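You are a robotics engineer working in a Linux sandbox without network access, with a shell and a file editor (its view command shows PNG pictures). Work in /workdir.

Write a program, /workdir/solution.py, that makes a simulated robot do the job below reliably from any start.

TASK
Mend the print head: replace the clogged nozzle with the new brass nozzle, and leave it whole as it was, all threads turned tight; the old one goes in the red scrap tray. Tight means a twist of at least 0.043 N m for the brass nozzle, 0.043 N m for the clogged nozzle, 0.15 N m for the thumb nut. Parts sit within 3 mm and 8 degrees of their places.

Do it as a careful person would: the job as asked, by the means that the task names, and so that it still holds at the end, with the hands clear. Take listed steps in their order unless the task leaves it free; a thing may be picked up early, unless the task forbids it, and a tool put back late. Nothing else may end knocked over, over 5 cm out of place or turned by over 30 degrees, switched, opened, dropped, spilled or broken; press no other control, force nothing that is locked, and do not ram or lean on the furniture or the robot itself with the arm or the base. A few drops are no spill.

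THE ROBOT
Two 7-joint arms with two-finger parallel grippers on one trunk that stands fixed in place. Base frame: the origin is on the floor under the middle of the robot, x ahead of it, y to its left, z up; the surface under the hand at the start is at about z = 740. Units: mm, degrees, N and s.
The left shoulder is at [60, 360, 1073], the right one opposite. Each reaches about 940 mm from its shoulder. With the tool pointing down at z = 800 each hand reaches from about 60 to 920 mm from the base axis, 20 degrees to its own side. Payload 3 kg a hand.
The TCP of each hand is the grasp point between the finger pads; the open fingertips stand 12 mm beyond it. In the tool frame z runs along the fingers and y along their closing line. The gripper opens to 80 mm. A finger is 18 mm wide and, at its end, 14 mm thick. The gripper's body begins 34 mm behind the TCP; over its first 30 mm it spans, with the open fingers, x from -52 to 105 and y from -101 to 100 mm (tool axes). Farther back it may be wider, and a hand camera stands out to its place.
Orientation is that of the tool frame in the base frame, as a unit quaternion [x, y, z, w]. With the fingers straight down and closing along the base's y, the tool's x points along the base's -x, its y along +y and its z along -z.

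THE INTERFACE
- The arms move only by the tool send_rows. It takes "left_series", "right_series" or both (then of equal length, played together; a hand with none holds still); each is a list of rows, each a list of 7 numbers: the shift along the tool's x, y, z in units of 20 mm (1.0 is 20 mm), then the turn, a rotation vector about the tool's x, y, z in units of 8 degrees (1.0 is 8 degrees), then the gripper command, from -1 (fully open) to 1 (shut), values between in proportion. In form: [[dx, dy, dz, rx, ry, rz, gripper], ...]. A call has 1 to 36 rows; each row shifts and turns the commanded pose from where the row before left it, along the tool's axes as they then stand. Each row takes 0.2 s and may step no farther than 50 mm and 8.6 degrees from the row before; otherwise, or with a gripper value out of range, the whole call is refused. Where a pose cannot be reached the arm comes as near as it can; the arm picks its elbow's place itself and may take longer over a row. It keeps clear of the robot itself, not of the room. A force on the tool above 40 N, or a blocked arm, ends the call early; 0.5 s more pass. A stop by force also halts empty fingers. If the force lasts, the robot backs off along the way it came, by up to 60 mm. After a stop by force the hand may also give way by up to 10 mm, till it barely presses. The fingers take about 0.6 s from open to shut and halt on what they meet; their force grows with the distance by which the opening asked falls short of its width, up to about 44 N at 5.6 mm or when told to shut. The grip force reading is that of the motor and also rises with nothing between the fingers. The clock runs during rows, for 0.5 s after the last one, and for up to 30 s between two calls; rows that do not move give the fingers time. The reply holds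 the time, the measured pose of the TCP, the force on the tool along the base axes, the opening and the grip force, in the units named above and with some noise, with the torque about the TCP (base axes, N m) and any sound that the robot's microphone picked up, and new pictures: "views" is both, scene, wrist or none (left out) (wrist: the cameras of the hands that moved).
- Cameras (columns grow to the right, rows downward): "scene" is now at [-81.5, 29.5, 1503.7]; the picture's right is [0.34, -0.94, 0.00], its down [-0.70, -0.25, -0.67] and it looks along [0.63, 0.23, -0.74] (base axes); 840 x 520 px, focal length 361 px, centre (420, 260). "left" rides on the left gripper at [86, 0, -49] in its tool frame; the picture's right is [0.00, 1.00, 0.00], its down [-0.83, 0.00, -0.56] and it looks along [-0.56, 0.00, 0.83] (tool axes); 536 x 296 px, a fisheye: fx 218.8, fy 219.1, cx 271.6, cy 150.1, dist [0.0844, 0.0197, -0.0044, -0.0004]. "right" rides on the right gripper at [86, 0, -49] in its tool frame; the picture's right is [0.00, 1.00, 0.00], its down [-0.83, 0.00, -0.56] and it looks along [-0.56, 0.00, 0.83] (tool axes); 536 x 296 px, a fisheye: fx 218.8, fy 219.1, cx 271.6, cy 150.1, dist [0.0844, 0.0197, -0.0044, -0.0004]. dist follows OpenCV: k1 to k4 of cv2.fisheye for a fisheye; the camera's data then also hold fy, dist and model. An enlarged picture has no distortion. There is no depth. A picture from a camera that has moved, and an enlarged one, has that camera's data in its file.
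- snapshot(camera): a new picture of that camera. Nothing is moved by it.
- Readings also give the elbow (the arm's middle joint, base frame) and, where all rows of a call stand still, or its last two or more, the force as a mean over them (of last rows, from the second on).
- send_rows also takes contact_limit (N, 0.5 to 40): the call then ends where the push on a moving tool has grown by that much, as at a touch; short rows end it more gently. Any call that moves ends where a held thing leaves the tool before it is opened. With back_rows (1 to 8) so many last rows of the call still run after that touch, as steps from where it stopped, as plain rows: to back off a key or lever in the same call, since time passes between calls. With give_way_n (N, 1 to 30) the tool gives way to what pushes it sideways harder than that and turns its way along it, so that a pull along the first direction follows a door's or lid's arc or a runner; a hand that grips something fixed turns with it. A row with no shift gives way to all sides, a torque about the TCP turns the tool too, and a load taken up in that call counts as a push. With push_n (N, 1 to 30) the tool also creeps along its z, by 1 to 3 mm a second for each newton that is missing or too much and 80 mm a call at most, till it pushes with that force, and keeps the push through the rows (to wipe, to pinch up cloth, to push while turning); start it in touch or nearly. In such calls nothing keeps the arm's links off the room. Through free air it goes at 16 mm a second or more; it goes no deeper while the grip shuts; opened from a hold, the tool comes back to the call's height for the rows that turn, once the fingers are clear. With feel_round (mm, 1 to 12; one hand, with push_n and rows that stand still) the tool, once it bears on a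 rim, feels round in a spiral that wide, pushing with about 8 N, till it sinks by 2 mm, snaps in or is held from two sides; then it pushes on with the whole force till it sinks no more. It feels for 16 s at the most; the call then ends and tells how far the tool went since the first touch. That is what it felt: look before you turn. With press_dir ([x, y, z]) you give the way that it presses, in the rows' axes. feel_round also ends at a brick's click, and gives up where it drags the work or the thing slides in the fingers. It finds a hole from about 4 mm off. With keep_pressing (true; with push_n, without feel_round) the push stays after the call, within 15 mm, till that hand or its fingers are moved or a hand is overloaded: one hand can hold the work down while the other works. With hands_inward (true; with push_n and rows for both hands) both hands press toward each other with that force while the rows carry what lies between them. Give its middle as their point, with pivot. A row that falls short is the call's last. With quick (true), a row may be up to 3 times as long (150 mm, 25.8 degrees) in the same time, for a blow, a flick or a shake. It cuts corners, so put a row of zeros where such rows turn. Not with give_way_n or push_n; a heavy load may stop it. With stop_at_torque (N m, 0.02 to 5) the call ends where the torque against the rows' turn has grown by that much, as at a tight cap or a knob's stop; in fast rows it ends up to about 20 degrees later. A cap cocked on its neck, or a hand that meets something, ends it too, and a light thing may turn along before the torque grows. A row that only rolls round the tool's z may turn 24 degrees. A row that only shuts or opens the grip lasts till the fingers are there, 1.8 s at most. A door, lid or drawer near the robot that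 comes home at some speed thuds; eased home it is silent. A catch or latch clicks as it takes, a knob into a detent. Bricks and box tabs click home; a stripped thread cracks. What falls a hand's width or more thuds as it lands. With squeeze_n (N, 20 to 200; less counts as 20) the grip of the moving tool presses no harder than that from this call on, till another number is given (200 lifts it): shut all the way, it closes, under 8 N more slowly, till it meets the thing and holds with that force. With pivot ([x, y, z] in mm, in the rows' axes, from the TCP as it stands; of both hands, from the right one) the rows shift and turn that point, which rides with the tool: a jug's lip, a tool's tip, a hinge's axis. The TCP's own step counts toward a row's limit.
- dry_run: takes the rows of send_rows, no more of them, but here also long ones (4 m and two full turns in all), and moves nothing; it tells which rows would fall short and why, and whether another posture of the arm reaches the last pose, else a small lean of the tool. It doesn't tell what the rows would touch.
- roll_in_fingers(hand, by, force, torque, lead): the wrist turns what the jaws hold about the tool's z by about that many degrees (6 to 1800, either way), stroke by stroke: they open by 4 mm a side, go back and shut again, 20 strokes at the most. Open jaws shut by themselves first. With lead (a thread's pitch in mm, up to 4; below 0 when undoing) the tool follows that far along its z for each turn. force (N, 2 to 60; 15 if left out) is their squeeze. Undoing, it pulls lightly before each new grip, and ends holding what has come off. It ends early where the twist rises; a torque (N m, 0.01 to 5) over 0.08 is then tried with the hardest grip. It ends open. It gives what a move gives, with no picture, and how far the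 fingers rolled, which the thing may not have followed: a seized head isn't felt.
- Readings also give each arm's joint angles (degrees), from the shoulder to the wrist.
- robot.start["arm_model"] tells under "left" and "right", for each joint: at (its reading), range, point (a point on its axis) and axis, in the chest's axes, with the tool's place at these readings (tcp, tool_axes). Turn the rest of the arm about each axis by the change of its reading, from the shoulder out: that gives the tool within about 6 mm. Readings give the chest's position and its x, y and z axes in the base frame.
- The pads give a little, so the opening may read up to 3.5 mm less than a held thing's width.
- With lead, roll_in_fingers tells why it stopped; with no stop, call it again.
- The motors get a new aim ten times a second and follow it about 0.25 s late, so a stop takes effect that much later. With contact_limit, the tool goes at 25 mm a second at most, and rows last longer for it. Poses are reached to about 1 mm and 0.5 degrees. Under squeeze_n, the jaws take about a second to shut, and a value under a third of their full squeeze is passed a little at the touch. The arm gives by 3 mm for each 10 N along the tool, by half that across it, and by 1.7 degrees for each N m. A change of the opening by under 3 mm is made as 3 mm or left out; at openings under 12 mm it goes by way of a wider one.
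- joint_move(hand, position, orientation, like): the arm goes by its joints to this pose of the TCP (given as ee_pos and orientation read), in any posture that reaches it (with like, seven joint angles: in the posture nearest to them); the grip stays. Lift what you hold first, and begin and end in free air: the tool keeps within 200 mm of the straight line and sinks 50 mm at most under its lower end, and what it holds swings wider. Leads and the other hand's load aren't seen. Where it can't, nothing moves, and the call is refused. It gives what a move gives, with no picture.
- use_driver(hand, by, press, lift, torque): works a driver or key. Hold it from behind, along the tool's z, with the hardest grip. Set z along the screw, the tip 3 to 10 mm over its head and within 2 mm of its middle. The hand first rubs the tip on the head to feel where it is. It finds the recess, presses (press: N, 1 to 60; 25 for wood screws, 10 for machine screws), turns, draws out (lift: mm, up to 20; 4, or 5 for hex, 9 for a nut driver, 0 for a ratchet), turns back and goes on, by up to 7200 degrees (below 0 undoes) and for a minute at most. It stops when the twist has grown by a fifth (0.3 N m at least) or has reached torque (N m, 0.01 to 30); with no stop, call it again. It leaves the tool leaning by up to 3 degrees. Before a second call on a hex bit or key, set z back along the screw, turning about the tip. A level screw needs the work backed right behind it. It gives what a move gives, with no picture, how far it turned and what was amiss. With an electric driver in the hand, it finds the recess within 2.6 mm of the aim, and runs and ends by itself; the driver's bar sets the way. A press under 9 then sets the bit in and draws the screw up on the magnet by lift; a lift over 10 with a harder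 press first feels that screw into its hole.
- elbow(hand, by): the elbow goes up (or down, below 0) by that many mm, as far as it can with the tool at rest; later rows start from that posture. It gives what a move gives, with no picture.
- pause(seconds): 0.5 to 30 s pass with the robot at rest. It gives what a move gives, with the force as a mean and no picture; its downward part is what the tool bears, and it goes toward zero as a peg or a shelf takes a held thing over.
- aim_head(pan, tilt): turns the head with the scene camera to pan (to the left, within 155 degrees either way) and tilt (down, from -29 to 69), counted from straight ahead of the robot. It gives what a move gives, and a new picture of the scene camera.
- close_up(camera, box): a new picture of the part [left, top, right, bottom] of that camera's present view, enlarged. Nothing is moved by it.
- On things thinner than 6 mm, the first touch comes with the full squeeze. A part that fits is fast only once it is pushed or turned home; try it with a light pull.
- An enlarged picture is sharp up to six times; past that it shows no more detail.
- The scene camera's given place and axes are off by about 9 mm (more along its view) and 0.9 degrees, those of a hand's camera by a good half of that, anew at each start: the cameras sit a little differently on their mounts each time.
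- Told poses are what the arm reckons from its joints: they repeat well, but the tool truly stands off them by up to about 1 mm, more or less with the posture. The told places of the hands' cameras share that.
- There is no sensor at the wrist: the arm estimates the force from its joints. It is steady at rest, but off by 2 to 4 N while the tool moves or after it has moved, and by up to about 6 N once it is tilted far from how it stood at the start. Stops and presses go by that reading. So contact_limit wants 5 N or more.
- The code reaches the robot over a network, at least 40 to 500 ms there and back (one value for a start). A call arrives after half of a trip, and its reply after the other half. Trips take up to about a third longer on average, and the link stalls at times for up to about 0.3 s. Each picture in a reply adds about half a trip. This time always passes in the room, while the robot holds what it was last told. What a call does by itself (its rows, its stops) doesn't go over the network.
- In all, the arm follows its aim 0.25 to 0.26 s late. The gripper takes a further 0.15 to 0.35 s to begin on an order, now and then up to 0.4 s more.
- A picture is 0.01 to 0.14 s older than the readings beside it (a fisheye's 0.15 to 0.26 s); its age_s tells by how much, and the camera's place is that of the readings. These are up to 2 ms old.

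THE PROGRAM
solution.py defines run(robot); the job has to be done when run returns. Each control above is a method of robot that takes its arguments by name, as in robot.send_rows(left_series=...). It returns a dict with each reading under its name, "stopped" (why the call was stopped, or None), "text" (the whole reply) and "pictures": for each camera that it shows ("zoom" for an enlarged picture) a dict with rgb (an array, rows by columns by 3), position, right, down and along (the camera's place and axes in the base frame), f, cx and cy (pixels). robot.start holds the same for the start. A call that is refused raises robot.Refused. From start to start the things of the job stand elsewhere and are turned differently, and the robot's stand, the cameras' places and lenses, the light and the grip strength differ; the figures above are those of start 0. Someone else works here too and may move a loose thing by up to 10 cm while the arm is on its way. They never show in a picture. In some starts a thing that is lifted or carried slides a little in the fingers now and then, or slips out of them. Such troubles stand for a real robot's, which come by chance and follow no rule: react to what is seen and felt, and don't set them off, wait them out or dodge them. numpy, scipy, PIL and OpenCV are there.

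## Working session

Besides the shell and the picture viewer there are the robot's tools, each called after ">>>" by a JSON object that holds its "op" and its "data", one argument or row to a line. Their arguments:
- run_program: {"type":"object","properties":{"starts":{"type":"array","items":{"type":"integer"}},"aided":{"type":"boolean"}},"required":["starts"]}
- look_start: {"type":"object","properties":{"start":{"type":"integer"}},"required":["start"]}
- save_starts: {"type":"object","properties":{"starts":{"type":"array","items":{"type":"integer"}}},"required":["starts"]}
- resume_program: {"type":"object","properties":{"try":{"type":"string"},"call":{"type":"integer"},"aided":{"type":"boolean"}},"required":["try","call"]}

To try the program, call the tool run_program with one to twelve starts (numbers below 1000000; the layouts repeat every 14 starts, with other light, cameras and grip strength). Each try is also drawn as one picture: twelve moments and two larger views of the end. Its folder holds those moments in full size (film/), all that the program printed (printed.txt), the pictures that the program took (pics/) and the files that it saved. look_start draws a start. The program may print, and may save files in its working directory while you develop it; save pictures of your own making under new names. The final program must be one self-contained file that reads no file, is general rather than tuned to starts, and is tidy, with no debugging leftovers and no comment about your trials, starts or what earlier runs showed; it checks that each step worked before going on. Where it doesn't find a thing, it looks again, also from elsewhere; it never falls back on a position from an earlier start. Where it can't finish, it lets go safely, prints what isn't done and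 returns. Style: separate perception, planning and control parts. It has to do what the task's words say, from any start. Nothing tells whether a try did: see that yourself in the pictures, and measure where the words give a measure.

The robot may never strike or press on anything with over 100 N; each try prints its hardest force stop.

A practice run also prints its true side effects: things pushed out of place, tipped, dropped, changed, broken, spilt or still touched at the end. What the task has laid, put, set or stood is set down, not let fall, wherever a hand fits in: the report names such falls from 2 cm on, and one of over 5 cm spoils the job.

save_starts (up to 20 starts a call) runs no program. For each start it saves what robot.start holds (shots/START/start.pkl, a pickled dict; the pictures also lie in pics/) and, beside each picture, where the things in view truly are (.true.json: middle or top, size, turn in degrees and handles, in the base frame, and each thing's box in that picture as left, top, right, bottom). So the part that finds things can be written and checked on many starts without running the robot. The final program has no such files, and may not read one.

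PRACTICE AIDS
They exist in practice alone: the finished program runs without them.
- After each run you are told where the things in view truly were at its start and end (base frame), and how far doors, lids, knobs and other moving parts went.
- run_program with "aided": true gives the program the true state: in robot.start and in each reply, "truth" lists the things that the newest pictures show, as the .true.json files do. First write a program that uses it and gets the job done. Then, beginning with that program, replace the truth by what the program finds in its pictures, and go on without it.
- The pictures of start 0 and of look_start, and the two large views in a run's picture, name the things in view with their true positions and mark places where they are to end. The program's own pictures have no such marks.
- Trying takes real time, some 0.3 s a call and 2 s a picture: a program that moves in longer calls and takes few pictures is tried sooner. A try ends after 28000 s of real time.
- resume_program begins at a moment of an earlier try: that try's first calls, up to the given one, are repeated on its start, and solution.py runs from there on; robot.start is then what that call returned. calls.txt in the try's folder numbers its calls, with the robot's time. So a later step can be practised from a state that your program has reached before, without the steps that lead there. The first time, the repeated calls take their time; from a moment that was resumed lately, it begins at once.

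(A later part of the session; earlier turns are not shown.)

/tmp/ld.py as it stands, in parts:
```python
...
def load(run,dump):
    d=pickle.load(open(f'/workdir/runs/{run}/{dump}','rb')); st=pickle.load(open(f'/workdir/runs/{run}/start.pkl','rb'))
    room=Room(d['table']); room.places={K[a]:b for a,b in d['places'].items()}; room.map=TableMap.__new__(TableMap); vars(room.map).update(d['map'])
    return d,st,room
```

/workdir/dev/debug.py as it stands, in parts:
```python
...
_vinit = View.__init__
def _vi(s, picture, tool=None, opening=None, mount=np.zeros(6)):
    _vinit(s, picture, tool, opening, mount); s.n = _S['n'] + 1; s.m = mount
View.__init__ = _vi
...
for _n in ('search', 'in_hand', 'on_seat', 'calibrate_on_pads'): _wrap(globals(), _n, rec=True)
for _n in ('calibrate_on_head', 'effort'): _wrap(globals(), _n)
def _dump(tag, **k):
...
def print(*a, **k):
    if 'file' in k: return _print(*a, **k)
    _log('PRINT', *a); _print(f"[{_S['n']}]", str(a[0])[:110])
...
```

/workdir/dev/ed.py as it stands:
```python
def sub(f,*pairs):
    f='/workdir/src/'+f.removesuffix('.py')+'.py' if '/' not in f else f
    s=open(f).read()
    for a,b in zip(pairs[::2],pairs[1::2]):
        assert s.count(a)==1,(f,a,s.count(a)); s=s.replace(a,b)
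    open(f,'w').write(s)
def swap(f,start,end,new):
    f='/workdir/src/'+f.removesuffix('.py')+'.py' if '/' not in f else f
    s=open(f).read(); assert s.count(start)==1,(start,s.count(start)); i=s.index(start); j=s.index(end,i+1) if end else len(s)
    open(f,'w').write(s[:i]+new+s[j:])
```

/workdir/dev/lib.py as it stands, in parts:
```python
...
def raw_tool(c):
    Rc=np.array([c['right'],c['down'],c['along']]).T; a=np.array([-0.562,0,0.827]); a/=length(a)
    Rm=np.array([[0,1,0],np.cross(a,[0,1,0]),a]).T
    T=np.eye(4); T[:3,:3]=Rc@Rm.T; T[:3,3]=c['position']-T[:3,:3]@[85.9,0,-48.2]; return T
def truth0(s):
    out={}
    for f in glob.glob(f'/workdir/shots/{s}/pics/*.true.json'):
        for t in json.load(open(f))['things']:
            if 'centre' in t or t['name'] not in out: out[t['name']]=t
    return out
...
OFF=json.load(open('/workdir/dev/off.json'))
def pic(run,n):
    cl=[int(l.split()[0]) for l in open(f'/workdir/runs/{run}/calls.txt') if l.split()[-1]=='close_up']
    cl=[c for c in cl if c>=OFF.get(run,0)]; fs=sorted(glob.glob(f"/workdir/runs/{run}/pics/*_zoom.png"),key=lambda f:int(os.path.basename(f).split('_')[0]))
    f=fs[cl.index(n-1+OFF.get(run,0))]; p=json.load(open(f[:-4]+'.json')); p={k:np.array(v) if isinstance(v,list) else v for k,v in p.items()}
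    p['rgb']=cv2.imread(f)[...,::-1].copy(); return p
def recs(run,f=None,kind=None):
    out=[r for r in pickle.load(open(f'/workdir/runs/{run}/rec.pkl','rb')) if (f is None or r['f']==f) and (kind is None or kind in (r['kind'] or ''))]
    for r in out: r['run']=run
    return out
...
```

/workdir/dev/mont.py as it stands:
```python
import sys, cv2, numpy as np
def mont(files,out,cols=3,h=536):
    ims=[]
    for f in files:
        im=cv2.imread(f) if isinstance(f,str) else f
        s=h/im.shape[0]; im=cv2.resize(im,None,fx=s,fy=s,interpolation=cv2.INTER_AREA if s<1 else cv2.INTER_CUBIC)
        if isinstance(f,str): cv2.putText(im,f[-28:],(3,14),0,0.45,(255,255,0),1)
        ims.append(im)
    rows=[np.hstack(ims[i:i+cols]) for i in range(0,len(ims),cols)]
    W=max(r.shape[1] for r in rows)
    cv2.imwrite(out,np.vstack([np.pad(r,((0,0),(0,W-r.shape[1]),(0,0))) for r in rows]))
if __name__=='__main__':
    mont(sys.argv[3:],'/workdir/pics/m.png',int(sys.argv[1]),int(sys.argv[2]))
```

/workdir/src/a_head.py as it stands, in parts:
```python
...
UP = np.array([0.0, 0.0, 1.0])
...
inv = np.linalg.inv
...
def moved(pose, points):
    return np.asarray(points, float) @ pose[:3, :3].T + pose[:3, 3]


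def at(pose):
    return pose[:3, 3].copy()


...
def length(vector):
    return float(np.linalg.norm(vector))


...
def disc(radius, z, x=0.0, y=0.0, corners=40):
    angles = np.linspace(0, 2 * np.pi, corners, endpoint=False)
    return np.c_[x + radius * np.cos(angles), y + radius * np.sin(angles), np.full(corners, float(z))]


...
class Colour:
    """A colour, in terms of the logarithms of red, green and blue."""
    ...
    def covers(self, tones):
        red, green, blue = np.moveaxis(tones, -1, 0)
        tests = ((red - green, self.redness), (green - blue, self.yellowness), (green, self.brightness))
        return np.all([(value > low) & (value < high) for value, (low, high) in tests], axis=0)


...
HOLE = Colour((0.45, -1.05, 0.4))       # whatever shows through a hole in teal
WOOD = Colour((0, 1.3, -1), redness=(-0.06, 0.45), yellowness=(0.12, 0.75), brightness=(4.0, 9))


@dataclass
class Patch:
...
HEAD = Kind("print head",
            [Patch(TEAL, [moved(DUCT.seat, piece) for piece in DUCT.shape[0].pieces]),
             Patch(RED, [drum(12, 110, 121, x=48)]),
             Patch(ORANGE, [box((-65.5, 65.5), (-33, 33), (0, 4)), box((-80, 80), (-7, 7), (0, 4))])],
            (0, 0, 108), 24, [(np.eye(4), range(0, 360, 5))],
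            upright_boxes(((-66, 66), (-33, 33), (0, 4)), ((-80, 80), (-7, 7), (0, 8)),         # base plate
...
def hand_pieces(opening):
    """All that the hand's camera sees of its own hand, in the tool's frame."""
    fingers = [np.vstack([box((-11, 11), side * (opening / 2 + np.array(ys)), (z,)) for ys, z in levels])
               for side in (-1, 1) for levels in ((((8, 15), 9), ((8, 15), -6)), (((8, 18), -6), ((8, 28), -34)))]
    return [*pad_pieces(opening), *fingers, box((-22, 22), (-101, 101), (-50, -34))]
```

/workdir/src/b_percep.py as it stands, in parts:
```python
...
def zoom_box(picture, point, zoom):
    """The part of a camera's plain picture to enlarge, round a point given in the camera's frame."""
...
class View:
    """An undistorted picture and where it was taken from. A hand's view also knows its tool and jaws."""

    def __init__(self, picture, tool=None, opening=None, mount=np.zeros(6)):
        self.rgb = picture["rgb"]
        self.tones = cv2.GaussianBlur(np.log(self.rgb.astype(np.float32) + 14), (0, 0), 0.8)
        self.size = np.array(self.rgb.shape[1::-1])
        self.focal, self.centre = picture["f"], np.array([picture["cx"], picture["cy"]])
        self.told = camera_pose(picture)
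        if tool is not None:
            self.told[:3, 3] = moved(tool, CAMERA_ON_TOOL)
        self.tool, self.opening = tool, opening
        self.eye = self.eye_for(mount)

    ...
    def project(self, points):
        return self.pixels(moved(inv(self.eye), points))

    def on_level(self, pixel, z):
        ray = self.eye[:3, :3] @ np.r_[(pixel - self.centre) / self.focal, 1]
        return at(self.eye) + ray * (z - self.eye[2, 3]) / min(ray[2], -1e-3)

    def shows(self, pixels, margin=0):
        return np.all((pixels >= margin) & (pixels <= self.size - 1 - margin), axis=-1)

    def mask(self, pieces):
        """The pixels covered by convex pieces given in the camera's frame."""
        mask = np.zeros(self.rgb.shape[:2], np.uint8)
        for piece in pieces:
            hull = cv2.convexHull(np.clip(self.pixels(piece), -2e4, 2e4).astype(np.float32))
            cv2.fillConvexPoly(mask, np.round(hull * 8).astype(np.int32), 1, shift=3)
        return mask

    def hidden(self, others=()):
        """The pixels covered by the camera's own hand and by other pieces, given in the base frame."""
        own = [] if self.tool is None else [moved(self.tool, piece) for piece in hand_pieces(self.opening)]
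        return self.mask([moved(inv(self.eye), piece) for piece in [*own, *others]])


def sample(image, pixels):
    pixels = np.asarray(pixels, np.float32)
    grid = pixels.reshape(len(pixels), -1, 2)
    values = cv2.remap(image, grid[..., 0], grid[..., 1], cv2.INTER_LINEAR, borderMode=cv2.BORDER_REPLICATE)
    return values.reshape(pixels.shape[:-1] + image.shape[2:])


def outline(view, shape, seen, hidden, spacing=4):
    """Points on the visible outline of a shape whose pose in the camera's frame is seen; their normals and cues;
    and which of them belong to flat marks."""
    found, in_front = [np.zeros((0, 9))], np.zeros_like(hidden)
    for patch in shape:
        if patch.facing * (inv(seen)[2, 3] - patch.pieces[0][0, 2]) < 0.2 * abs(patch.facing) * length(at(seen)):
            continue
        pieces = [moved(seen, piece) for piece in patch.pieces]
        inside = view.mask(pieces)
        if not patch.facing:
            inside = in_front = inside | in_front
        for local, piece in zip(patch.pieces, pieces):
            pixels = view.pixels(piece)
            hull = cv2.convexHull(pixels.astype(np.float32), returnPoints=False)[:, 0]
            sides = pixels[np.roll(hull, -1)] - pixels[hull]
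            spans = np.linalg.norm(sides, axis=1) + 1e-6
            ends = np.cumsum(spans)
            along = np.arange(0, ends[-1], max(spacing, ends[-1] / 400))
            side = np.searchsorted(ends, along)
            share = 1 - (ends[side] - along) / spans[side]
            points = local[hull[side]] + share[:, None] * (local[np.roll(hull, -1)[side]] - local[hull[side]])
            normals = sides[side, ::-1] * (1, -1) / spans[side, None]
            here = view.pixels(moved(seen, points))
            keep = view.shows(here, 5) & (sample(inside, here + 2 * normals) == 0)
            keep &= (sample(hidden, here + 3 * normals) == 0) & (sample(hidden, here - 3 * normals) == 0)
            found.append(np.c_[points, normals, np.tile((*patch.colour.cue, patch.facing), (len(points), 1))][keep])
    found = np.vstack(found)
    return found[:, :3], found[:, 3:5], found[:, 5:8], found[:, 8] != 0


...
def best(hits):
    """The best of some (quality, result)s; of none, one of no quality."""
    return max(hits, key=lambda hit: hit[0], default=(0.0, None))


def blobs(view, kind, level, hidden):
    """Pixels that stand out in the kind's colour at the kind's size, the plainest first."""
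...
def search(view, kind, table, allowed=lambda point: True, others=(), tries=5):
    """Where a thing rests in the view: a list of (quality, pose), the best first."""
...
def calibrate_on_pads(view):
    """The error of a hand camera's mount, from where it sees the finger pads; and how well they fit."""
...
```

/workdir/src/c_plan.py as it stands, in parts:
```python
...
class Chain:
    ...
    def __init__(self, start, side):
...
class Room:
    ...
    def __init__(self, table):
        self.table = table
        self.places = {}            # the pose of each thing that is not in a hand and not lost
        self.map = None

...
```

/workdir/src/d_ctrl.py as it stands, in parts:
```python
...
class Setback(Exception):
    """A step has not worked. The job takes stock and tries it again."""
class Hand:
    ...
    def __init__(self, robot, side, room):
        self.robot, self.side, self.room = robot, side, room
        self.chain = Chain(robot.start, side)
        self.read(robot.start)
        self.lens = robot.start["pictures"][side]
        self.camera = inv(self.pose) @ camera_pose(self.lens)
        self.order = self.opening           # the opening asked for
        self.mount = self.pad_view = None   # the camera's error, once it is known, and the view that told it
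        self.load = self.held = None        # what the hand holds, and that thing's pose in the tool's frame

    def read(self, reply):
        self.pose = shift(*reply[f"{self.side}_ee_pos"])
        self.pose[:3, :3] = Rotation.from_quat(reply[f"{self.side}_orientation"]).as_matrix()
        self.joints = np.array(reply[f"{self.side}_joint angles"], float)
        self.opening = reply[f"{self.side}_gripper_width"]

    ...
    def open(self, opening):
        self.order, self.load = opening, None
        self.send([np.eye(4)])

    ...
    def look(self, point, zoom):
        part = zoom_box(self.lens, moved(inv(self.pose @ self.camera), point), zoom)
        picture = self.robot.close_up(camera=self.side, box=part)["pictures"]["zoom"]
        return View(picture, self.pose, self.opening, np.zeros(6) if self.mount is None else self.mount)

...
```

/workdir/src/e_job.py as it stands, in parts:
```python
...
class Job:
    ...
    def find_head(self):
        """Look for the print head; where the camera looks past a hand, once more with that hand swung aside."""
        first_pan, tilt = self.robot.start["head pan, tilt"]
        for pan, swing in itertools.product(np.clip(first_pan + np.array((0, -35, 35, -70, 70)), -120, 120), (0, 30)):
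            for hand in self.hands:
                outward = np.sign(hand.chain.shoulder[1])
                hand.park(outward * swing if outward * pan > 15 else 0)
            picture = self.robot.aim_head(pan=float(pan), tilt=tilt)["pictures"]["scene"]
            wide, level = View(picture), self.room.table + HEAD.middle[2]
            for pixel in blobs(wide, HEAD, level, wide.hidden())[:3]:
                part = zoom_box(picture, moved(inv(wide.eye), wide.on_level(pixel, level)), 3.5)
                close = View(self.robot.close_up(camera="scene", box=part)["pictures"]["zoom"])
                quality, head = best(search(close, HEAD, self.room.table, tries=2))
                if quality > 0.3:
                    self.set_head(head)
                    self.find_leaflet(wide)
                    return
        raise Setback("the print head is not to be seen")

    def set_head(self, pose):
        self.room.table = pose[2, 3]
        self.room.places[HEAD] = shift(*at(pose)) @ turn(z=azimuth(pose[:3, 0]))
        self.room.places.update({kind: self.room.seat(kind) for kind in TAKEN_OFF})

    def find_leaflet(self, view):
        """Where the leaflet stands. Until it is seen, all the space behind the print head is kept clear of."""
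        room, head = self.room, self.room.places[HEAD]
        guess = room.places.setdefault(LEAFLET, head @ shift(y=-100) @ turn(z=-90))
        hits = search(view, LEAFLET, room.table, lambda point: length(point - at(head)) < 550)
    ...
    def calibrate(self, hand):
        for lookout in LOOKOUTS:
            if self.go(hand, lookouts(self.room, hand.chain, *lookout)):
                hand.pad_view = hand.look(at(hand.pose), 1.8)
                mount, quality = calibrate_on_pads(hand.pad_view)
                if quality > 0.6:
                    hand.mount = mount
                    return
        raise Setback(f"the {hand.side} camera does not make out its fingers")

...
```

View /workdir/pics/s236.png

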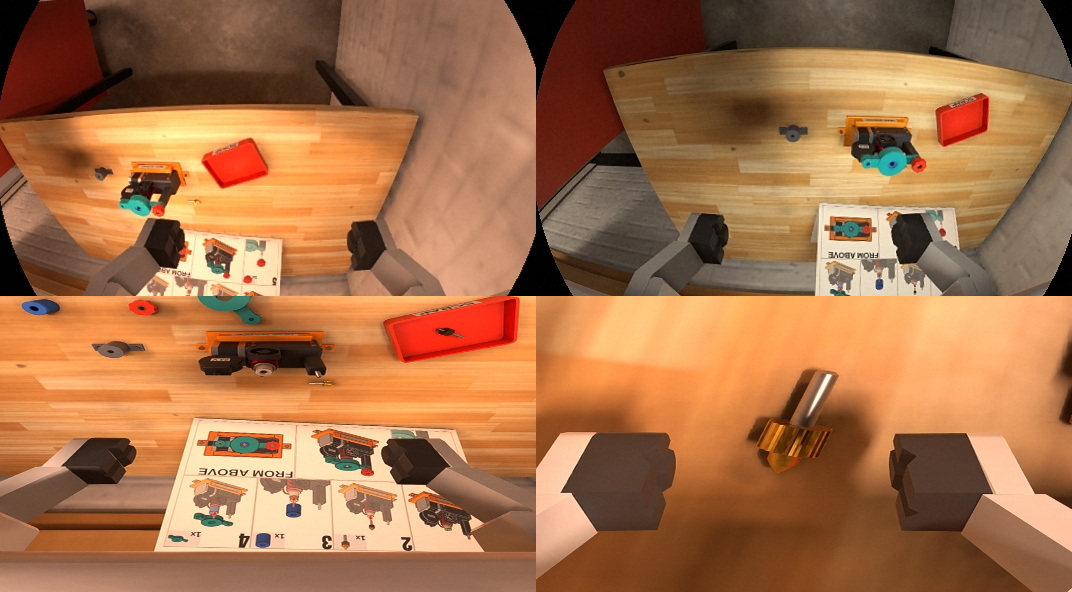

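```bash
cd /workdir && cat dev/lib.py; sed -n 248,260p src/a_head.py; python - <<'E'
import cv2, numpy as np, glob, json, pickle
seen={}
for d in sorted(glob.glob('runs/*_start*')):
    s=int(d.split('start')[1])
    if s in seen or not glob.glob(d+'/pics/000_left.png'): continue
    seen[s]=d
print(len(seen))
im=cv2.imread(seen[236]+'/pics/000_left.png'); 
acc=[]
for s,d in seen.items():
    for side in ('left','right'): acc.append(cv2.imread(f'{d}/pics/000_{side}.png').astype(np.float32))
cv2.imwrite('pics/meanhand.png',cv2.resize(np.mean(acc,axis=0),None,fx=1.5,fy=1.5))
pickle.dump(seen,open('/tmp/seen.pkl','wb'))
E
```

```text
import pickle,sys,glob,json,os
sys.path.insert(0,'/workdir/dev')
from mont import mont
for _f in sorted(glob.glob('/workdir/src/[a-c]*.py')): exec(compile(open(_f).read(),_f,'exec'))
np.set_printoptions(precision=2,suppress=True,linewidth=180)
def mkpose(p,q):
    T=np.eye(4); T[:3,:3]=Rotation.from_quat(q).as_matrix(); T[:3,3]=p; return T
def draw(sights,values,img=None,k=1):
    out={}
    for s in sights:
        im=out.setdefault(id(s.view),cv2.resize(((s.view.rgb[...,::-1]/255.)**0.7*255).astype('uint8'),None,fx=k,fy=k,interpolation=cv2.INTER_CUBIC))
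        p,n,c,_=outline(s.view,s.shape,s.seen(values),s.hidden)
        if len(p)==0: continue
        px=s.view.pixels(moved(s.seen(values),p)); o,st=edge_offsets(s.view,px,n,c,3)
        for q,oo,ss in zip(px,o,st):
            cv2.circle(im,tuple(np.round(((q+.5)*k-.5)*8).astype(int)),6,(0,255,0) if abs(oo)<1.6 and ss>0.07 else (255,0,255),-1,cv2.LINE_AA,3)
    return list(out.values())
STARTS=[0,1,2,3,4,5,7,8,9,10,11,12]
def data(s): return pickle.load(open(f'/workdir/runs/013_start{s}/data.pkl','rb'))
def outline_x(view,shapes,seen,hidden):
    """outline of shapes[0], with the same points on each of the other shapes"""
    src=open('/workdir/src/b_percep.py').read()
    global _ox
    if '_ox' not in globals():
        s=src[src.index('def outline('):src.index('def edge_offsets')]
        s=s.replace('def outline(view, shape,','def _ox(view, shape, K,').replace('np.zeros((0, 8))','np.zeros((0,3*K+5))').replace('moved(seen, piece)','moved(seen,piece[:,:3])').replace('moved(seen, points)','moved(seen,points[:,:3])').replace('[3, 5]','[3*K,3*K+2]')
        exec(s,globals())
    merged=[Patch(ps[0].colour,[np.hstack(pc) for pc in zip(*[p.pieces for p in ps])],ps[0].facing) for ps in zip(*shapes)]
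    p,n,c=_ox(view,merged,len(shapes),seen,hidden)
    return p.reshape(len(p),len(shapes),3).transpose(1,0,2),n,c
def bundle(P,keys,groups,reach=4,sig=1.0):
    """groups: list of dict(m=values, sp=spreads, sights=fn(P,m)->list of Sight). One Gauss-Newton step on shape and poses."""
    K=len(keys); A=np.eye(K)/sig**2; b=np.zeros(K); keep=[]; tot=[]
    Ps=[P]+[{**P,k:P[k]+0.02} for k in keys]
    for g in groups:
        m=g['m']; sp=np.array(g['sp'],float); fr=np.flatnonzero(sp)
        SS=g['sights'](P,m); shp=[g['shapes'](p) for p in Ps]; Js=[];Jm=[];r=[];w=[]
        for i,s in enumerate(SS):
            p,n,c=outline_x(s.view,[x[i] for x in shp],s.seen(m),s.hidden)
            if p.shape[1]<5: continue
            f=lambda pts,mm: np.sum(s.view.pixels(moved(s.seen(mm),pts))*n,1)
            o,st=edge_offsets(s.view,s.view.pixels(moved(s.seen(m),p[0])),n,c,reach); b0=f(p[0],m)
            Js.append(np.array([f(x,m)-b0 for x in p[1:]]).T/0.02); Jm.append(np.array([f(p[0],m+0.02*np.eye(len(m))[k])-b0 for k in fr]).T/0.02)
            r.append(-o); w.append(np.clip((st-.04)/.12,0,1)/(1+(o/(reach/3))**2)**2/4)
        Js,Jm,r,w=map(np.concatenate,(Js,Jm,r,w)); tot.append(np.abs(r))
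        Amm=Jm.T@(w[:,None]*Jm)+np.diag(sp[fr]**-2); Asm=Js.T@(w[:,None]*Jm); bm=Jm.T@(w*r)+m[fr]/sp[fr]**2
        A+=Js.T@(w[:,None]*Js)-Asm@np.linalg.solve(Amm,Asm.T); b+=Js.T@(w*r)-Asm@np.linalg.solve(Amm,bm); keep.append((Amm,Asm,bm,fr))
    ds=-np.linalg.solve(A,b)
    for g,(Amm,Asm,bm,fr) in zip(groups,keep): g['m'][fr]-=np.linalg.solve(Amm,bm+Asm.T@ds)
    return {**P,**{k:P[k]+d for k,d in zip(keys,ds)}},np.median(np.concatenate(tot))
def fmt(P): return ' '.join(f'{k}={v:.2f}' for k,v in P.items())
def wire(view,pieces,T=np.eye(4),im=None,k=1,col=(0,255,0)):
    if im is None: im=cv2.resize(((view.rgb[...,::-1]/255.)**0.6*255).astype('uint8'),None,fx=k,fy=k,interpolation=cv2.INTER_CUBIC)
    for pc in pieces:
        px=np.round(((view.project(moved(T,pc))+.5)*k-.5)*8).astype(np.int32)
        if len(pc)==8:
            for i in range(8):
                for b in (1,2,4):
                    if not i&b: cv2.line(im,tuple(px[i]),tuple(px[i|b]),col,1,cv2.LINE_AA,3)
        else: cv2.polylines(im,[cv2.convexHull(px)],True,col,1,cv2.LINE_AA,3)
    return im
def raw_tool(c):
    Rc=np.array([c['right'],c['down'],c['along']]).T; a=np.array([-0.562,0,0.827]); a/=length(a)
    Rm=np.array([[0,1,0],np.cross(a,[0,1,0]),a]).T
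    T=np.eye(4); T[:3,:3]=Rc@Rm.T; T[:3,3]=c['position']-T[:3,:3]@[85.9,0,-48.2]; return T
def truth0(s):
    out={}
    for f in glob.glob(f'/workdir/shots/{s}/pics/*.true.json'):
        for t in json.load(open(f))['things']:
            if 'centre' in t or t['name'] not in out: out[t['name']]=t
    return out
KINDS={k.name:k for k in (NEW_NOZZLE,OLD_NOZZLE,NUT,SOCK,DUCT,TRAY,HOLDER,LEAFLET,HEAD)}
OFF=json.load(open('/workdir/dev/off.json'))
def pic(run,n):
    cl=[int(l.split()[0]) for l in open(f'/workdir/runs/{run}/calls.txt') if l.split()[-1]=='close_up']
    cl=[c for c in cl if c>=OFF.get(run,0)]; fs=sorted(glob.glob(f"/workdir/runs/{run}/pics/*_zoom.png"),key=lambda f:int(os.path.basename(f).split('_')[0]))
    f=fs[cl.index(n-1+OFF.get(run,0))]; p=json.load(open(f[:-4]+'.json')); p={k:np.array(v) if isinstance(v,list) else v for k,v in p.items()}
    p['rgb']=cv2.imread(f)[...,::-1].copy(); return p
def recs(run,f=None,kind=None):
    out=[r for r in pickle.load(open(f'/workdir/runs/{run}/rec.pkl','rb')) if (f is None or r['f']==f) and (kind is None or kind in (r['kind'] or ''))]
    for r in out: r['run']=run
    return out
def view_of(r): return View(pic(r['run'],r['n']),r['tool'],r['opening'],r['mount'])
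def overlay(v,kind,pose,text='',others=()):
    im=draw([Sight(v,kind.shape,lambda _: inv(v.eye)@pose,v.hidden(others))],None)[0]
    cv2.putText(im,text,(3,22),0,0.7,(255,255,0),2); return im
def jaws(v,kind): return v.tool@np.diag([1,min(1,v.opening/(2*kind.radius)) if kind is SOCK else 1,1,1])
Room.pieces=lambda self,without=(): [moved(pose, box(*spans)) for pose, spans in self.solids(without)]
def hand_pieces(opening):
    """All that the hand's camera sees of its own hand, in the tool's frame."""
    fingers = [np.vstack([box((-11, 11), side * (opening / 2 + np.array(ys)), (z,)) for ys, z in levels])
               for side in (-1, 1) for levels in ((((8, 15), 9), ((8, 15), -6)), (((8, 18), -6), ((8, 28), -34)))]
    return [*pad_pieces(opening), *fingers, box((-22, 22), (-101, 101), (-50, -34))]
203[ WARN:0@3.170] global loadsave.cpp:1063 imwrite_ Unsupported depth image for selected encoder is fallbacked to CV_8U.
```

View /workdir/pics/meanhand.png

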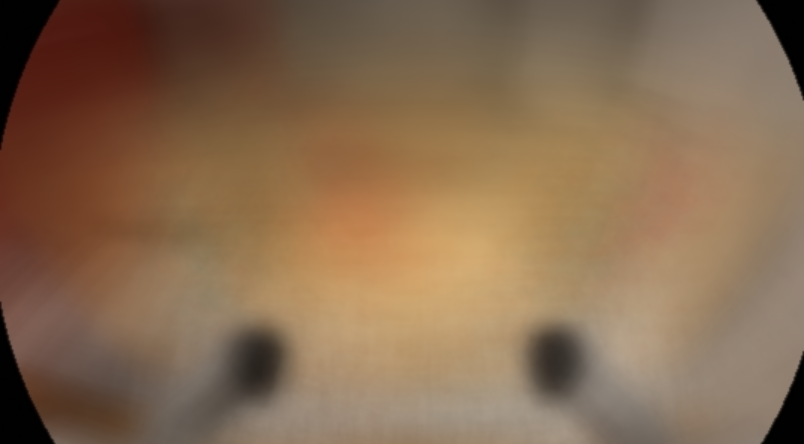

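```bash
cd /workdir && cat > dev/wb.py <<'E'
exec(open('/workdir/dev/lib.py').read())
rows={}
for d in sorted(glob.glob('/workdir/runs/0*_start*')):
    run=os.path.basename(d)
    if run<'026' or not os.path.exists(d+'/rec.pkl') or run in OFF: continue
    try: R=recs(run,'calibrate_on_pads')
    except Exception as e: continue
    for i,r in enumerate(R):
        try: p=pic(run,r['n'])
        except Exception: continue
        v=View(p,r['tool'],r['opening'],r['res'][0])
        if r['res'][1]<0.6: continue
        pcs=[moved(inv(v.eye)@v.tool,x) for x in hand_pieces(v.opening)]
        pad=v.mask(pcs[:2]); fin=cv2.erode(v.mask(pcs[2:6]),np.ones((13,13)))>cv2.dilate(pad,np.ones((9,9)))
        f=np.median(v.tones[fin],axis=0); pd=np.median(v.tones[cv2.erode(pad,np.ones((9,9)))>0],axis=0)
        h,w=pad.shape; t=v.tones[:h//2].reshape(-1,3); t=t[(t[:,1]-t[:,2]>0.1)&(t[:,1]>4)&(t[:,0]-t[:,1]<0.6)]; wd=np.median(t,axis=0)
        rows[(run.split('start')[1],i)]=(run,r['n'],f,pd,wd,fin.sum())
pickle.dump(rows,open('/tmp/wb.pkl','wb'))
A=np.array([[x[k][0]-x[k][1] for k in (2,3,4)]+[x[k][1]-x[k][2] for k in (2,3,4)]+[x[k][1] for k in (2,3,4)]+[x[5]] for x in rows.values()])
print(len(A)); print('finger pad wood: red | yellow | bright'); print(np.percentile(A,[0,2,16,50,84,98,100],axis=0))
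print(np.corrcoef(A[:,:6].T))
for a,b in ((0,2),(1,2),(3,5),(4,5)):
    c=np.polyfit(A[:,a],A[:,b],1); print(a,b,c,np.std(A[:,b]),np.std(A[:,b]-np.polyval(c,A[:,a])),np.std(A[:,b]-A[:,a]))
E
python dev/wb.py
```

```text
162
finger pad wood: red | yellow | bright
[[     nan      nan     0.17      nan      nan     0.37      nan      nan     4.75     0.  ]
 [     nan      nan     0.18      nan      nan     0.39      nan      nan     4.8   9810.16]
 [     nan      nan     0.22      nan      nan     0.42      nan      nan     4.86 20126.48]
 [     nan      nan     0.25      nan      nan     0.44      nan      nan     4.94 22864.5 ]
 [     nan      nan     0.27      nan      nan     0.47      nan      nan     5.07 23636.  ]
 [     nan      nan     0.32      nan      nan     0.5       nan      nan     5.21 23958.36]
 [     nan      nan     0.37      nan      nan     0.54      nan      nan     5.24 24001.  ]]
[[ nan  nan  nan  nan  nan  nan]
 [ nan  nan  nan  nan  nan  nan]
 [ nan  nan 1.    nan  nan 0.46]
 [ nan  nan  nan  nan  nan  nan]
 [ nan  nan  nan  nan  nan  nan]
 [ nan  nan 0.46  nan  nan 1.  ]]
 ** On entry to DLASCL parameter number  4 had an illegal value
 ** On entry to DLASCL parameter number  4 had an illegal value
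 ** On entry to DLASCL parameter number  4 had an illegal value
 ** On entry to DLASCL parameter number  4 had an illegal value
 ** On entry to DLASCL parameter number  5 had an illegal value
 ** On entry to DLASCL parameter number  4 had an illegal value
numpy/_core/fromnumeric.py:3860: RuntimeWarning: Mean of empty slice.
  return _methods._mean(a, axis=axis, dtype=dtype,
numpy/_core/_methods.py:136: RuntimeWarning: invalid value encountered in divide
  ret = um.true_divide(
Traceback (most recent call last):
  File "/workdir/dev/wb.py", line 23, in <module>
    c=np.polyfit(A[:,a],A[:,b],1); print(a,b,c,np.std(A[:,b]),np.std(A[:,b]-np.polyval(c,A[:,a])),np.std(A[:,b]-A[:,a]))
numpy.linalg.LinAlgError: SVD did not converge in Linear Least Squares
```

```bash
cd /workdir && cat > dev/wb2.py <<'E'
import pickle,numpy as np
np.set_printoptions(precision=3,suppress=True,linewidth=180)
rows=pickle.load(open('/tmp/wb.pkl','rb')); print([(k,x[0],x[5]) for k,x in rows.items() if x[5]<15000])
rows={k:x for k,x in rows.items() if x[5]>15000}
A=np.array([[x[k][0]-x[k][1] for k in (2,3,4)]+[x[k][1]-x[k][2] for k in (2,3,4)]+[x[k][1] for k in (2,3,4)] for x in rows.values()])
print(len(A)); print('finger pad wood: red | yellow | bright'); print(np.percentile(A,[0,2,16,50,84,98,100],axis=0))
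for a,b in ((0,2),(1,2),(3,5),(4,5)):
    c=np.polyfit(A[:,a],A[:,b],1); print(a,b,c,np.std(A[:,b]).round(3),np.std(A[:,b]-np.polyval(c,A[:,a])).round(3),np.std(A[:,b]-A[:,a]).round(3))
for k in np.argsort(-A[:,2])[:4]: print(list(rows.values())[k][:2],A[k])
for k in np.argsort(-A[:,5])[:4]: print(list(rows.values())[k][:2],A[k])
import cv2
for n in ('237','010'):
    t=np.log(cv2.imread(f'/workdir/runs/060_start236/pics/{n}_zoom.png')[...,::-1].astype(float)+14); h=len(t)
    x=t[:h//2].reshape(-1,3); x=x[(x[:,1]-x[:,2]>0.1)&(x[:,1]>4)&(x[:,0]-x[:,1]<0.8)]; m=np.median(x,axis=0); print(n,'wood',m[0]-m[1],m[1]-m[2],m[1])
E
python dev/wb2.py
```

```text
[(('42', 0), '026_start42', np.int64(9080)), (('44', 0), '026_start44', np.int64(8720)), (('46', 1), '026_start46', np.int64(13479)), (('9', 0), '027_start9', np.int64(0)), (('51', 0), '032_start51', np.int64(9474)), (('54', 1), '032_start54', np.int64(11068)), (('55', 0), '035_start55', np.int64(11002)), (('60', 1), '035_start60', np.int64(13879)), (('161', 0), '052_start161', np.int64(13736))]
153
finger pad wood: red | yellow | bright
[[0.022 0.032 0.171 0.052 0.036 0.372 4.192 3.367 4.757]
 [0.074 0.057 0.185 0.067 0.044 0.391 4.289 3.412 4.802]
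 [0.104 0.091 0.222 0.105 0.079 0.421 4.489 3.622 4.865]
 [0.143 0.123 0.245 0.144 0.115 0.441 4.581 3.716 4.942]
 [0.178 0.152 0.274 0.192 0.144 0.466 4.713 3.853 5.065]
 [0.232 0.211 0.32  0.261 0.184 0.502 4.82  3.994 5.188]
 [0.267 0.259 0.373 0.346 0.223 0.543 4.9   4.028 5.243]]
0 2 [0.502 0.176] 0.03 0.023 0.03
1 2 [0.65  0.167] 0.03 0.019 0.023
3 5 [0.239 0.407] 0.027 0.024 0.043
4 5 [0.509 0.385] 0.027 0.02 0.026
('039_start99', 15) [0.267 0.259 0.373 0.25  0.223 0.543 4.613 3.731 5.012]
('042_start119', 9) [0.214 0.232 0.346 0.187 0.184 0.47  4.511 3.607 4.828]
('026_start43', 16) [0.232 0.211 0.323 0.213 0.14  0.474 4.574 3.683 4.975]
('048_start144', 188) [0.241 0.223 0.32  0.165 0.203 0.522 4.511 3.711 5.017]
('039_start99', 15) [0.267 0.259 0.373 0.25  0.223 0.543 4.613 3.731 5.012]
('048_start144', 188) [0.241 0.223 0.32  0.165 0.203 0.522 4.511 3.711 5.017]
('035_start65', 14) [0.161 0.146 0.275 0.158 0.162 0.512 4.335 3.408 4.846]
('058_start166', 8) [0.129 0.184 0.271 0.104 0.164 0.502 4.587 3.729 5.06 ]
237 wood 0.45821567349369374 0.5533852381847861 5.075173815233827
010 wood 0.25131442828090655 0.47150852042515545 4.890349128221754
```

```bash
cd /workdir && grep -n -A5 "^def disc" src/a_head.py; python - <<'E'
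exec(open('dev/ed.py').read())
sub('a_head','''WOOD = Colour((0, 1.3, -1), redness=(-0.06, 0.45), yellowness=(0.12, 0.75), brightness=(4.0, 9))
''','''WOOD = Colour((0, 1.3, -1), redness=(-0.06, 0.45), yellowness=(0.12, 0.75), brightness=(4.0, 9))
TINTED_WOOD = replace(WOOD, redness=(-0.1, 0.65), yellowness=(0.2, 0.85))       # in a camera with any colour cast
WOOD_HUE = np.array((1.31, 1, 0.6))     # its red, green and blue, as parts of green
''')
sub('b_percep','''    def __init__(self, picture, tool=None, opening=None, mount=np.zeros(6)):
        self.rgb = picture["rgb"]
        self.tones = cv2.GaussianBlur(np.log(self.rgb.astype(np.float32) + 14), (0, 0), 0.8)
''','''    def __init__(self, picture, tool=None, opening=None, mount=np.zeros(6), gains=np.ones(3)):
        self.rgb = picture["rgb"]
        self.tones = cv2.GaussianBlur(np.log(self.rgb * np.float32(gains) + 14), (0, 0), 0.8)
''','''def outline(view, shape, seen, hidden, spacing=4):''','''def white_balance(view, centre):
    """The gains of red, green and blue that take out a camera's colour cast, going by the table round a point."""
    pixels = view.project(centre + np.vstack([disc(radius, 0, corners=120) for radius in (100, 125, 150)]))
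    woody = view.shows(pixels) & TINTED_WOOD.covers(sample(view.tones, pixels))
    wood = sample(view.rgb, pixels)[woody].astype(float)
    return WOOD_HUE / np.median(wood / wood[:, 1:2], axis=0) if len(wood) > 40 else np.ones(3)


def outline(view, shape, seen, hidden, spacing=4):''')
E
cat > dev/wb3.py <<'E'
exec(open('/workdir/dev/lib.py').read())
def rd(f):
    p=json.load(open(f[:-4]+'.json')); p={k:np.array(v) if isinstance(v,list) else v for k,v in p.items()}; p['rgb']=cv2.imread(f)[...,::-1].copy(); return p
run='/workdir/runs/060_start236/pics/'
p=rd(run+'237_zoom.png'); v=View(p,raw_tool(p),80); mount,q=calibrate_on_pads(v); v=View(p,raw_tool(p),80,mount)
g=white_balance(v,np.array([730,-50,741.])); print(q,g,v.tones.dtype)
for n,w in (('242',33),('273',80),('280',80)):
    p=rd(run+n+'_zoom.png')
    for gg in (np.ones(3),g):
        v=View(p,raw_tool(p),w,mount,gg); h=best(search(v,NEW_NOZZLE,741.,tries=2)); print(n,gg,round(h[0],2),None if h[1] is None else moved(h[1],(0,0,18.5)))
for n in ('247','265','281','297'):
    p=rd(run+n+'_zoom.png')
    for gg in (np.ones(3),g):
        v=View(p,raw_tool(p),80,mount,gg); S=[v.on_level(px,747) for px in blobs(v,NEW_NOZZLE,747,v.hidden())[:60]]
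        print(n,gg,'rank',[i for i,s in enumerate(S) if length(s-(819,30,747))<15],len(S))
# spread of gains: hands and scene
G=[];S=[]
for k,x in pickle.load(open('/tmp/wb.pkl','rb')).items():
    if x[0]<'037': continue
    r=[r for r in recs(x[0],'calibrate_on_pads') if r['n']==x[1]][0]; v=View(pic(x[0],x[1]),r['tool'],r['opening'],r['res'][0])
    t=truth0(int(k[0])%14)['fan duct']['centre']; G.append(white_balance(v,np.array([t[0],t[1],741.])))
print(len(G),np.percentile(G,[0,5,50,95,100],axis=0), 'unset',sum(g[0]==1 for g in G))
for s,d in pickle.load(open('/tmp/seen.pkl','rb')).items():
    fs=sorted(glob.glob(d+'/pics/00[1-9]_scene.png'))
    if not fs or d<'runs/026': continue
    v=View(rd(fs[0])); t=truth0(s%14)['fan duct']['centre']
    S.append(np.r_[white_balance(v,v.on_level(v.centre,741)),white_balance(v,np.array([t[0],t[1],741.]))])
S=np.array(S); print(len(S),np.percentile(S,[0,5,50,95,100],axis=0),'unset',np.sum(S[:,0]==1),'diff',np.abs(S[:,:3]-S[:,3:]).max(axis=0))
E
python dev/wb3.py
```

```text
87:def disc(radius, z, x=0.0, y=0.0, corners=40):
88-    angles = np.linspace(0, 2 * np.pi, corners, endpoint=False)
89-    return np.c_[x + radius * np.cos(angles), y + radius * np.sin(angles), np.full(corners, float(z))]
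90-
91-
92-def drum(radius, bottom, top, x=0.0, y=0.0):
0.944 [0.81 1.   1.1 ] float32
242 [1. 1. 1.] 0.0 [865.09  11.7  747.5 ]
242 [0.81 1.   1.1 ] 0.73 [819.36  24.89 747.48]
273 [1. 1. 1.] 0.0 [ 857.25 -180.18  747.5 ]
273 [0.81 1.   1.1 ] 0.81 [819.3   25.55 747.5 ]
280 [1. 1. 1.] 0.03 [738.76  75.44 747.5 ]
280 [0.81 1.   1.1 ] 0.86 [819.71  22.51 747.5 ]
247 [1. 1. 1.] rank [] 60
247 [0.81 1.   1.1 ] rank [0] 60
265 [1. 1. 1.] rank [32] 60
265 [0.81 1.   1.1 ] rank [5] 44
281 [1. 1. 1.] rank [31] 60
281 [0.81 1.   1.1 ] rank [0] 60
297 [1. 1. 1.] rank [] 60
297 [0.81 1.   1.1 ] rank [0] 60
127 [[0.88 1.   0.88]
 [0.95 1.   0.92]
 [1.01 1.   0.96]
 [1.07 1.   1.03]
 [1.1  1.   1.08]] unset 0
133 [[0.91 1.   0.84 0.93 1.   0.83]
 [0.99 1.   0.86 1.02 1.   0.85]
 [1.05 1.   0.94 1.09 1.   0.91]
 [1.17 1.   1.   1.21 1.   0.98]
 [1.24 1.   1.04 1.27 1.   1.01]] unset 2 diff [0.22 0.   0.16]
```

```bash
cd /workdir && sed -i 's/WOOD_HUE = np.array((1.31, 1, 0.6))     #/WOOD_HUE = np.array((1.3, 1, 0.62))     #/' src/a_head.py && cat > dev/wb4.py <<'E'
exec(open('/workdir/dev/lib.py').read())
from multiprocessing import Pool
def rd(f):
    p=json.load(open(f[:-4]+'.json')); p={k:np.array(v) if isinstance(v,list) else v for k,v in p.items()}; p['rgb']=cv2.imread(f)[...,::-1].copy(); return p
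CASTS=[(1,1,1),(1.25,1,.88),(.8,1,1.15),(1.12,1,1.15),(.88,1,.85)]
def tint(p,c): return dict(p,rgb=np.clip(p['rgb']*np.array(c),0,255).astype('uint8'))
def case(a):
    s,d=a; w=rd(sorted(glob.glob(d+'/pics/00[1-9]_scene.png'))[0]); z=rd(sorted(glob.glob(d+'/pics/00[1-9]_zoom.png'))[0]); t=np.array(truth0(s%14)['fan duct']['centre']); out=[]
    for c in CASTS:
        v=View(tint(w,c)); B=blobs(v,HEAD,848,v.hidden())[:3]
        ok=any(length(v.on_level(b,848)-t)<50 for b in B)
        q,P=best(search(View(tint(z,c)),HEAD,740.,tries=2)); out.append(q*ok*(P is not None and length((at(P)-t)[:2])<40))
    return out
if __name__=='__main__':
    A=[(s,d) for s,d in pickle.load(open('/tmp/seen.pkl','rb')).items() if s>=212]
    R=np.array(Pool(2).map(case,A)); print(len(R)); print(np.percentile(R,[0,10,50],axis=0)); print((R<0.3).sum(axis=0))
E
time python dev/wb4.py
```

```text
36
[[0.   0.47 0.   0.   0.  ]
 [0.52 0.55 0.   0.24 0.  ]
 [0.73 0.73 0.   0.72 0.66]]
[ 1  0 35  4 10]
real	0m46.823s
user	1m24.065s
sys	0m0.643s
```

```bash
cd /workdir && python - <<'E'
s=open('dev/wb4.py').read()
s=s.replace("""        ok=any(length(v.on_level(b,848)-t)<50 for b in B)
        q,P=best(search(View(tint(z,c)),HEAD,740.,tries=2));""","""        B=[b for b in B if length(v.on_level(b,848)-t)<50]; ok=len(B)>0
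        g=white_balance(v,v.on_level(B[0],848)-108*UP) if ok else np.ones(3)
        q,P=best(search(View(tint(z,c),gains=g),HEAD,740.,tries=2));
        if q<0.3 or not ok: print(s,c,ok,g,round(q,2))
       """).replace("s>=212","s>=200")
open('dev/wb5.py','w').write(s)
E
time python dev/wb5.py
```

```text
48
[[0.   0.46 0.   0.   0.  ]
 [0.5  0.5  0.   0.51 0.  ]
 [0.73 0.71 0.   0.73 0.71]]
[ 1  0 47  1 12]
real	0m58.180s
user	1m53.981s
sys	0m0.790s
```

```bash
cd /workdir && sed -i 's/print(s,c,ok,g,round(q,2))/print(s,c,ok,g,round(q,2),flush=True)/; s/s>=200/s>=236/' dev/wb5.py && python dev/wb5.py | head -30; python - <<'E'
import cv2,numpy as np,glob,json
exec(open('/workdir/dev/lib.py').read())
T=[]
for s,d in pickle.load(open('/tmp/seen.pkl','rb')).items():
    if s<150: continue
    z=cv2.imread(sorted(glob.glob(d+'/pics/00[1-9]_zoom.png'))[0])[...,::-1]; t=np.log(z+14.).reshape(-1,3); t=t[t[:,0]-t[:,1]<-0.25]
    if len(t)>200: T.append(np.r_[np.percentile(t[:,0]-t[:,1],[10,50]),np.percentile(t[:,1]-t[:,2],[10,50,90])])
print(np.percentile(T,[0,5,50,95,100],axis=0))
E
```

```text
236 (0.8, 1, 1.15) False [1. 1. 1.] 0.0
238 (0.8, 1, 1.15) False [1. 1. 1.] 0.0
237 (0.8, 1, 1.15) False [1. 1. 1.] 0.0
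239 (0.8, 1, 1.15) False [1. 1. 1.] 0.58
240 (0.8, 1, 1.15) False [1. 1. 1.] 0.0
242 (0.8, 1, 1.15) False [1. 1. 1.] 0.0
241 (0.8, 1, 1.15) False [1. 1. 1.] 0.0
243 (0.8, 1, 1.15) False [1. 1. 1.] 0.16
244 (0.8, 1, 1.15) False [1. 1. 1.] 0.0
246 (0.8, 1, 1.15) False [1. 1. 1.] 0.0
247 (0.8, 1, 1.15) False [1. 1. 1.] 0.0
245 (0.8, 1, 1.15) False [1. 1. 1.] 0.0
245 (0.88, 1, 0.85) False [1. 1. 1.] 0.0
12
[[0.47 0.46 0.   0.47 0.  ]
 [0.51 0.51 0.   0.51 0.47]
 [0.74 0.7  0.   0.74 0.7 ]]
[ 0  0 12  0  1]
[[-1.53 -0.9  -0.35  0.02  0.05]
 [-1.44 -0.88 -0.05  0.03  0.06]
 [-1.36 -0.82  0.01  0.07  0.1 ]
 [-1.2  -0.76  0.06  0.11  0.15]
 [-1.14 -0.73  0.07  0.13  0.16]]
```

```bash
cd /workdir && python - <<'E'
s=open('dev/wb4.py').read()
a=s.index("        v=View(tint(w,c))"); b=s.index("    return out")
s=s[:a]+"""        v=View(tint(w,c)); qs=[]
        for g in (np.ones(3),white_balance(v,v.on_level(v.centre,740))):
            u=View(tint(w,c),gains=g); ok=any(length(u.on_level(b,848)-t)<50 for b in blobs(u,HEAD,848,u.hidden())[:3])
            q,P=best(search(View(tint(z,c),gains=g),HEAD,740.,tries=2)) if ok else (0,None); qs.append(q*(P is not None and length((at(P)-t)[:2])<40))
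            if qs[-1]>0.3: break
        out.append(max(qs))
        if out[-1]<0.3: print(s,c,ok,g,flush=True)
"""+s[b:]
s=s.replace("s>=212","s>=200").replace("CASTS=[","if len(sys.argv)>1: TINTED_WOOD=replace(WOOD,redness=(-0.2,0.65),yellowness=(0.1,0.85))\nCASTS=[")
open('dev/wb5.py','w').write(s)
E
python dev/wb5.py | tail -22; python dev/wb5.py wide | tail -22
```

```text
206 (0.8, 1, 1.15) False [1. 1. 1.]
233 (1, 1, 1) False [1. 1. 1.]
233 (0.8, 1, 1.15) False [1. 1. 1.]
48
[[0.   0.47 0.   0.48 0.42]
 [0.5  0.5  0.49 0.51 0.5 ]
 [0.73 0.73 0.73 0.73 0.71]]
[1 0 2 0 0]
206 (0.8, 1, 1.15) False [1. 1. 1.]
233 (0.8, 1, 1.15) False [1. 1. 1.]
48
[[0.47 0.47 0.   0.48 0.42]
 [0.52 0.5  0.5  0.51 0.5 ]
 [0.73 0.73 0.73 0.73 0.71]]
[0 0 2 0 0]
```

```bash
cd /workdir && python - <<'E'
exec(open('dev/ed.py').read())
sub('a_head','TINTED_WOOD = replace(WOOD, redness=(-0.1, 0.65), yellowness=(0.2, 0.85))       #','TINTED_WOOD = replace(WOOD, redness=(-0.2, 0.65), yellowness=(0.1, 0.85))       #')
sub('d_ctrl','''        self.load = self.held = None        #''','''        self.gains = np.ones(3)             # the camera's white balance
        self.load = self.held = None        #''',
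'np.zeros(6) if self.mount is None else self.mount)','np.zeros(6) if self.mount is None else self.mount, self.gains)')
swap('e_job','''            picture = self.robot.aim_head(''','''    def set_head(''','''            picture = self.robot.aim_head(pan=float(pan), tilt=tilt)["pictures"]["scene"]
            plain = View(picture)
            for gains in (np.ones(3), white_balance(plain, plain.on_level(plain.centre, self.room.table))):
                if self.spot_head(picture, gains):
                    return
        raise Setback("the print head is not to be seen")

    def spot_head(self, picture, gains):
        """Look closer at likely spots of a scene picture. Returns whether the print head is at one of them."""
        wide, level = View(picture, gains=gains), self.room.table + HEAD.middle[2]
        for pixel in blobs(wide, HEAD, level, wide.hidden())[:3]:
            part = zoom_box(picture, moved(inv(wide.eye), wide.on_level(pixel, level)), 3.5)
            close = View(self.robot.close_up(camera="scene", box=part)["pictures"]["zoom"], gains=gains)
            quality, head = best(search(close, HEAD, self.room.table, tries=2))
            if quality > 0.3:
                self.set_head(head)
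                self.find_leaflet(wide)
                return True
        return False

''')
sub('e_job','''                    hand.mount = mount
                    return
        raise Setback(f"the {hand.side} camera''','''                    hand.mount, hand.gains = mount, white_balance(hand.pad_view, at(self.room.places[HEAD]))
                    return
        raise Setback(f"the {hand.side} camera''')
sub('/workdir/dev/debug.py','''def _vi(s, picture, tool=None, opening=None, mount=np.zeros(6)):
    _vinit(s, picture, tool, opening, mount);''','''def _vi(s, picture, tool=None, opening=None, mount=np.zeros(6), gains=np.ones(3)):
    _vinit(s, picture, tool, opening, mount, gains);''',"for _n in ('calibrate_on_head', 'effort')","for _n in ('calibrate_on_head', 'effort', 'white_balance')")
E
awk 'length>120' src/*.py; cat > dev/wb6.py <<'E'
exec(open('/workdir/dev/lib.py').read())
G=[];D=[]
for k,x in pickle.load(open('/tmp/wb.pkl','rb')).items():
    if x[0]<'037': continue
    r=[r for r in recs(x[0],'calibrate_on_pads') if r['n']==x[1]][0]; p=pic(x[0],x[1])
    t=truth0(int(k[0])%14)['fan duct']['centre']; c=np.array([t[0],t[1],741.]); g=white_balance(View(p,r['tool'],r['opening']),c); G.append(g)
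    D.append([white_balance(View(dict(p,rgb=np.clip(p['rgb']*np.array(m),0,255).astype('uint8')),r['tool'],r['opening']),c)*m/g for m in ((1.25,1,.88),(.8,1,1.15))])
print(len(G),np.percentile(G,[0,5,50,95,100],axis=0), 'unset',sum(g[0]==1 for g in G)); print(np.percentile(np.reshape(D,(-1,6)),[0,50,100],axis=0))
E
python dev/wb6.py
```

```text
127 [[0.87 1.   0.92]
 [0.95 1.   0.95]
 [1.   1.   0.99]
 [1.06 1.   1.06]
 [1.09 1.   1.12]] unset 1
[[1.   1.   0.96 0.96 1.   1.  ]
 [1.   1.   1.01 1.   1.   1.01]
 [1.08 1.   1.01 1.01 1.   1.08]]
```

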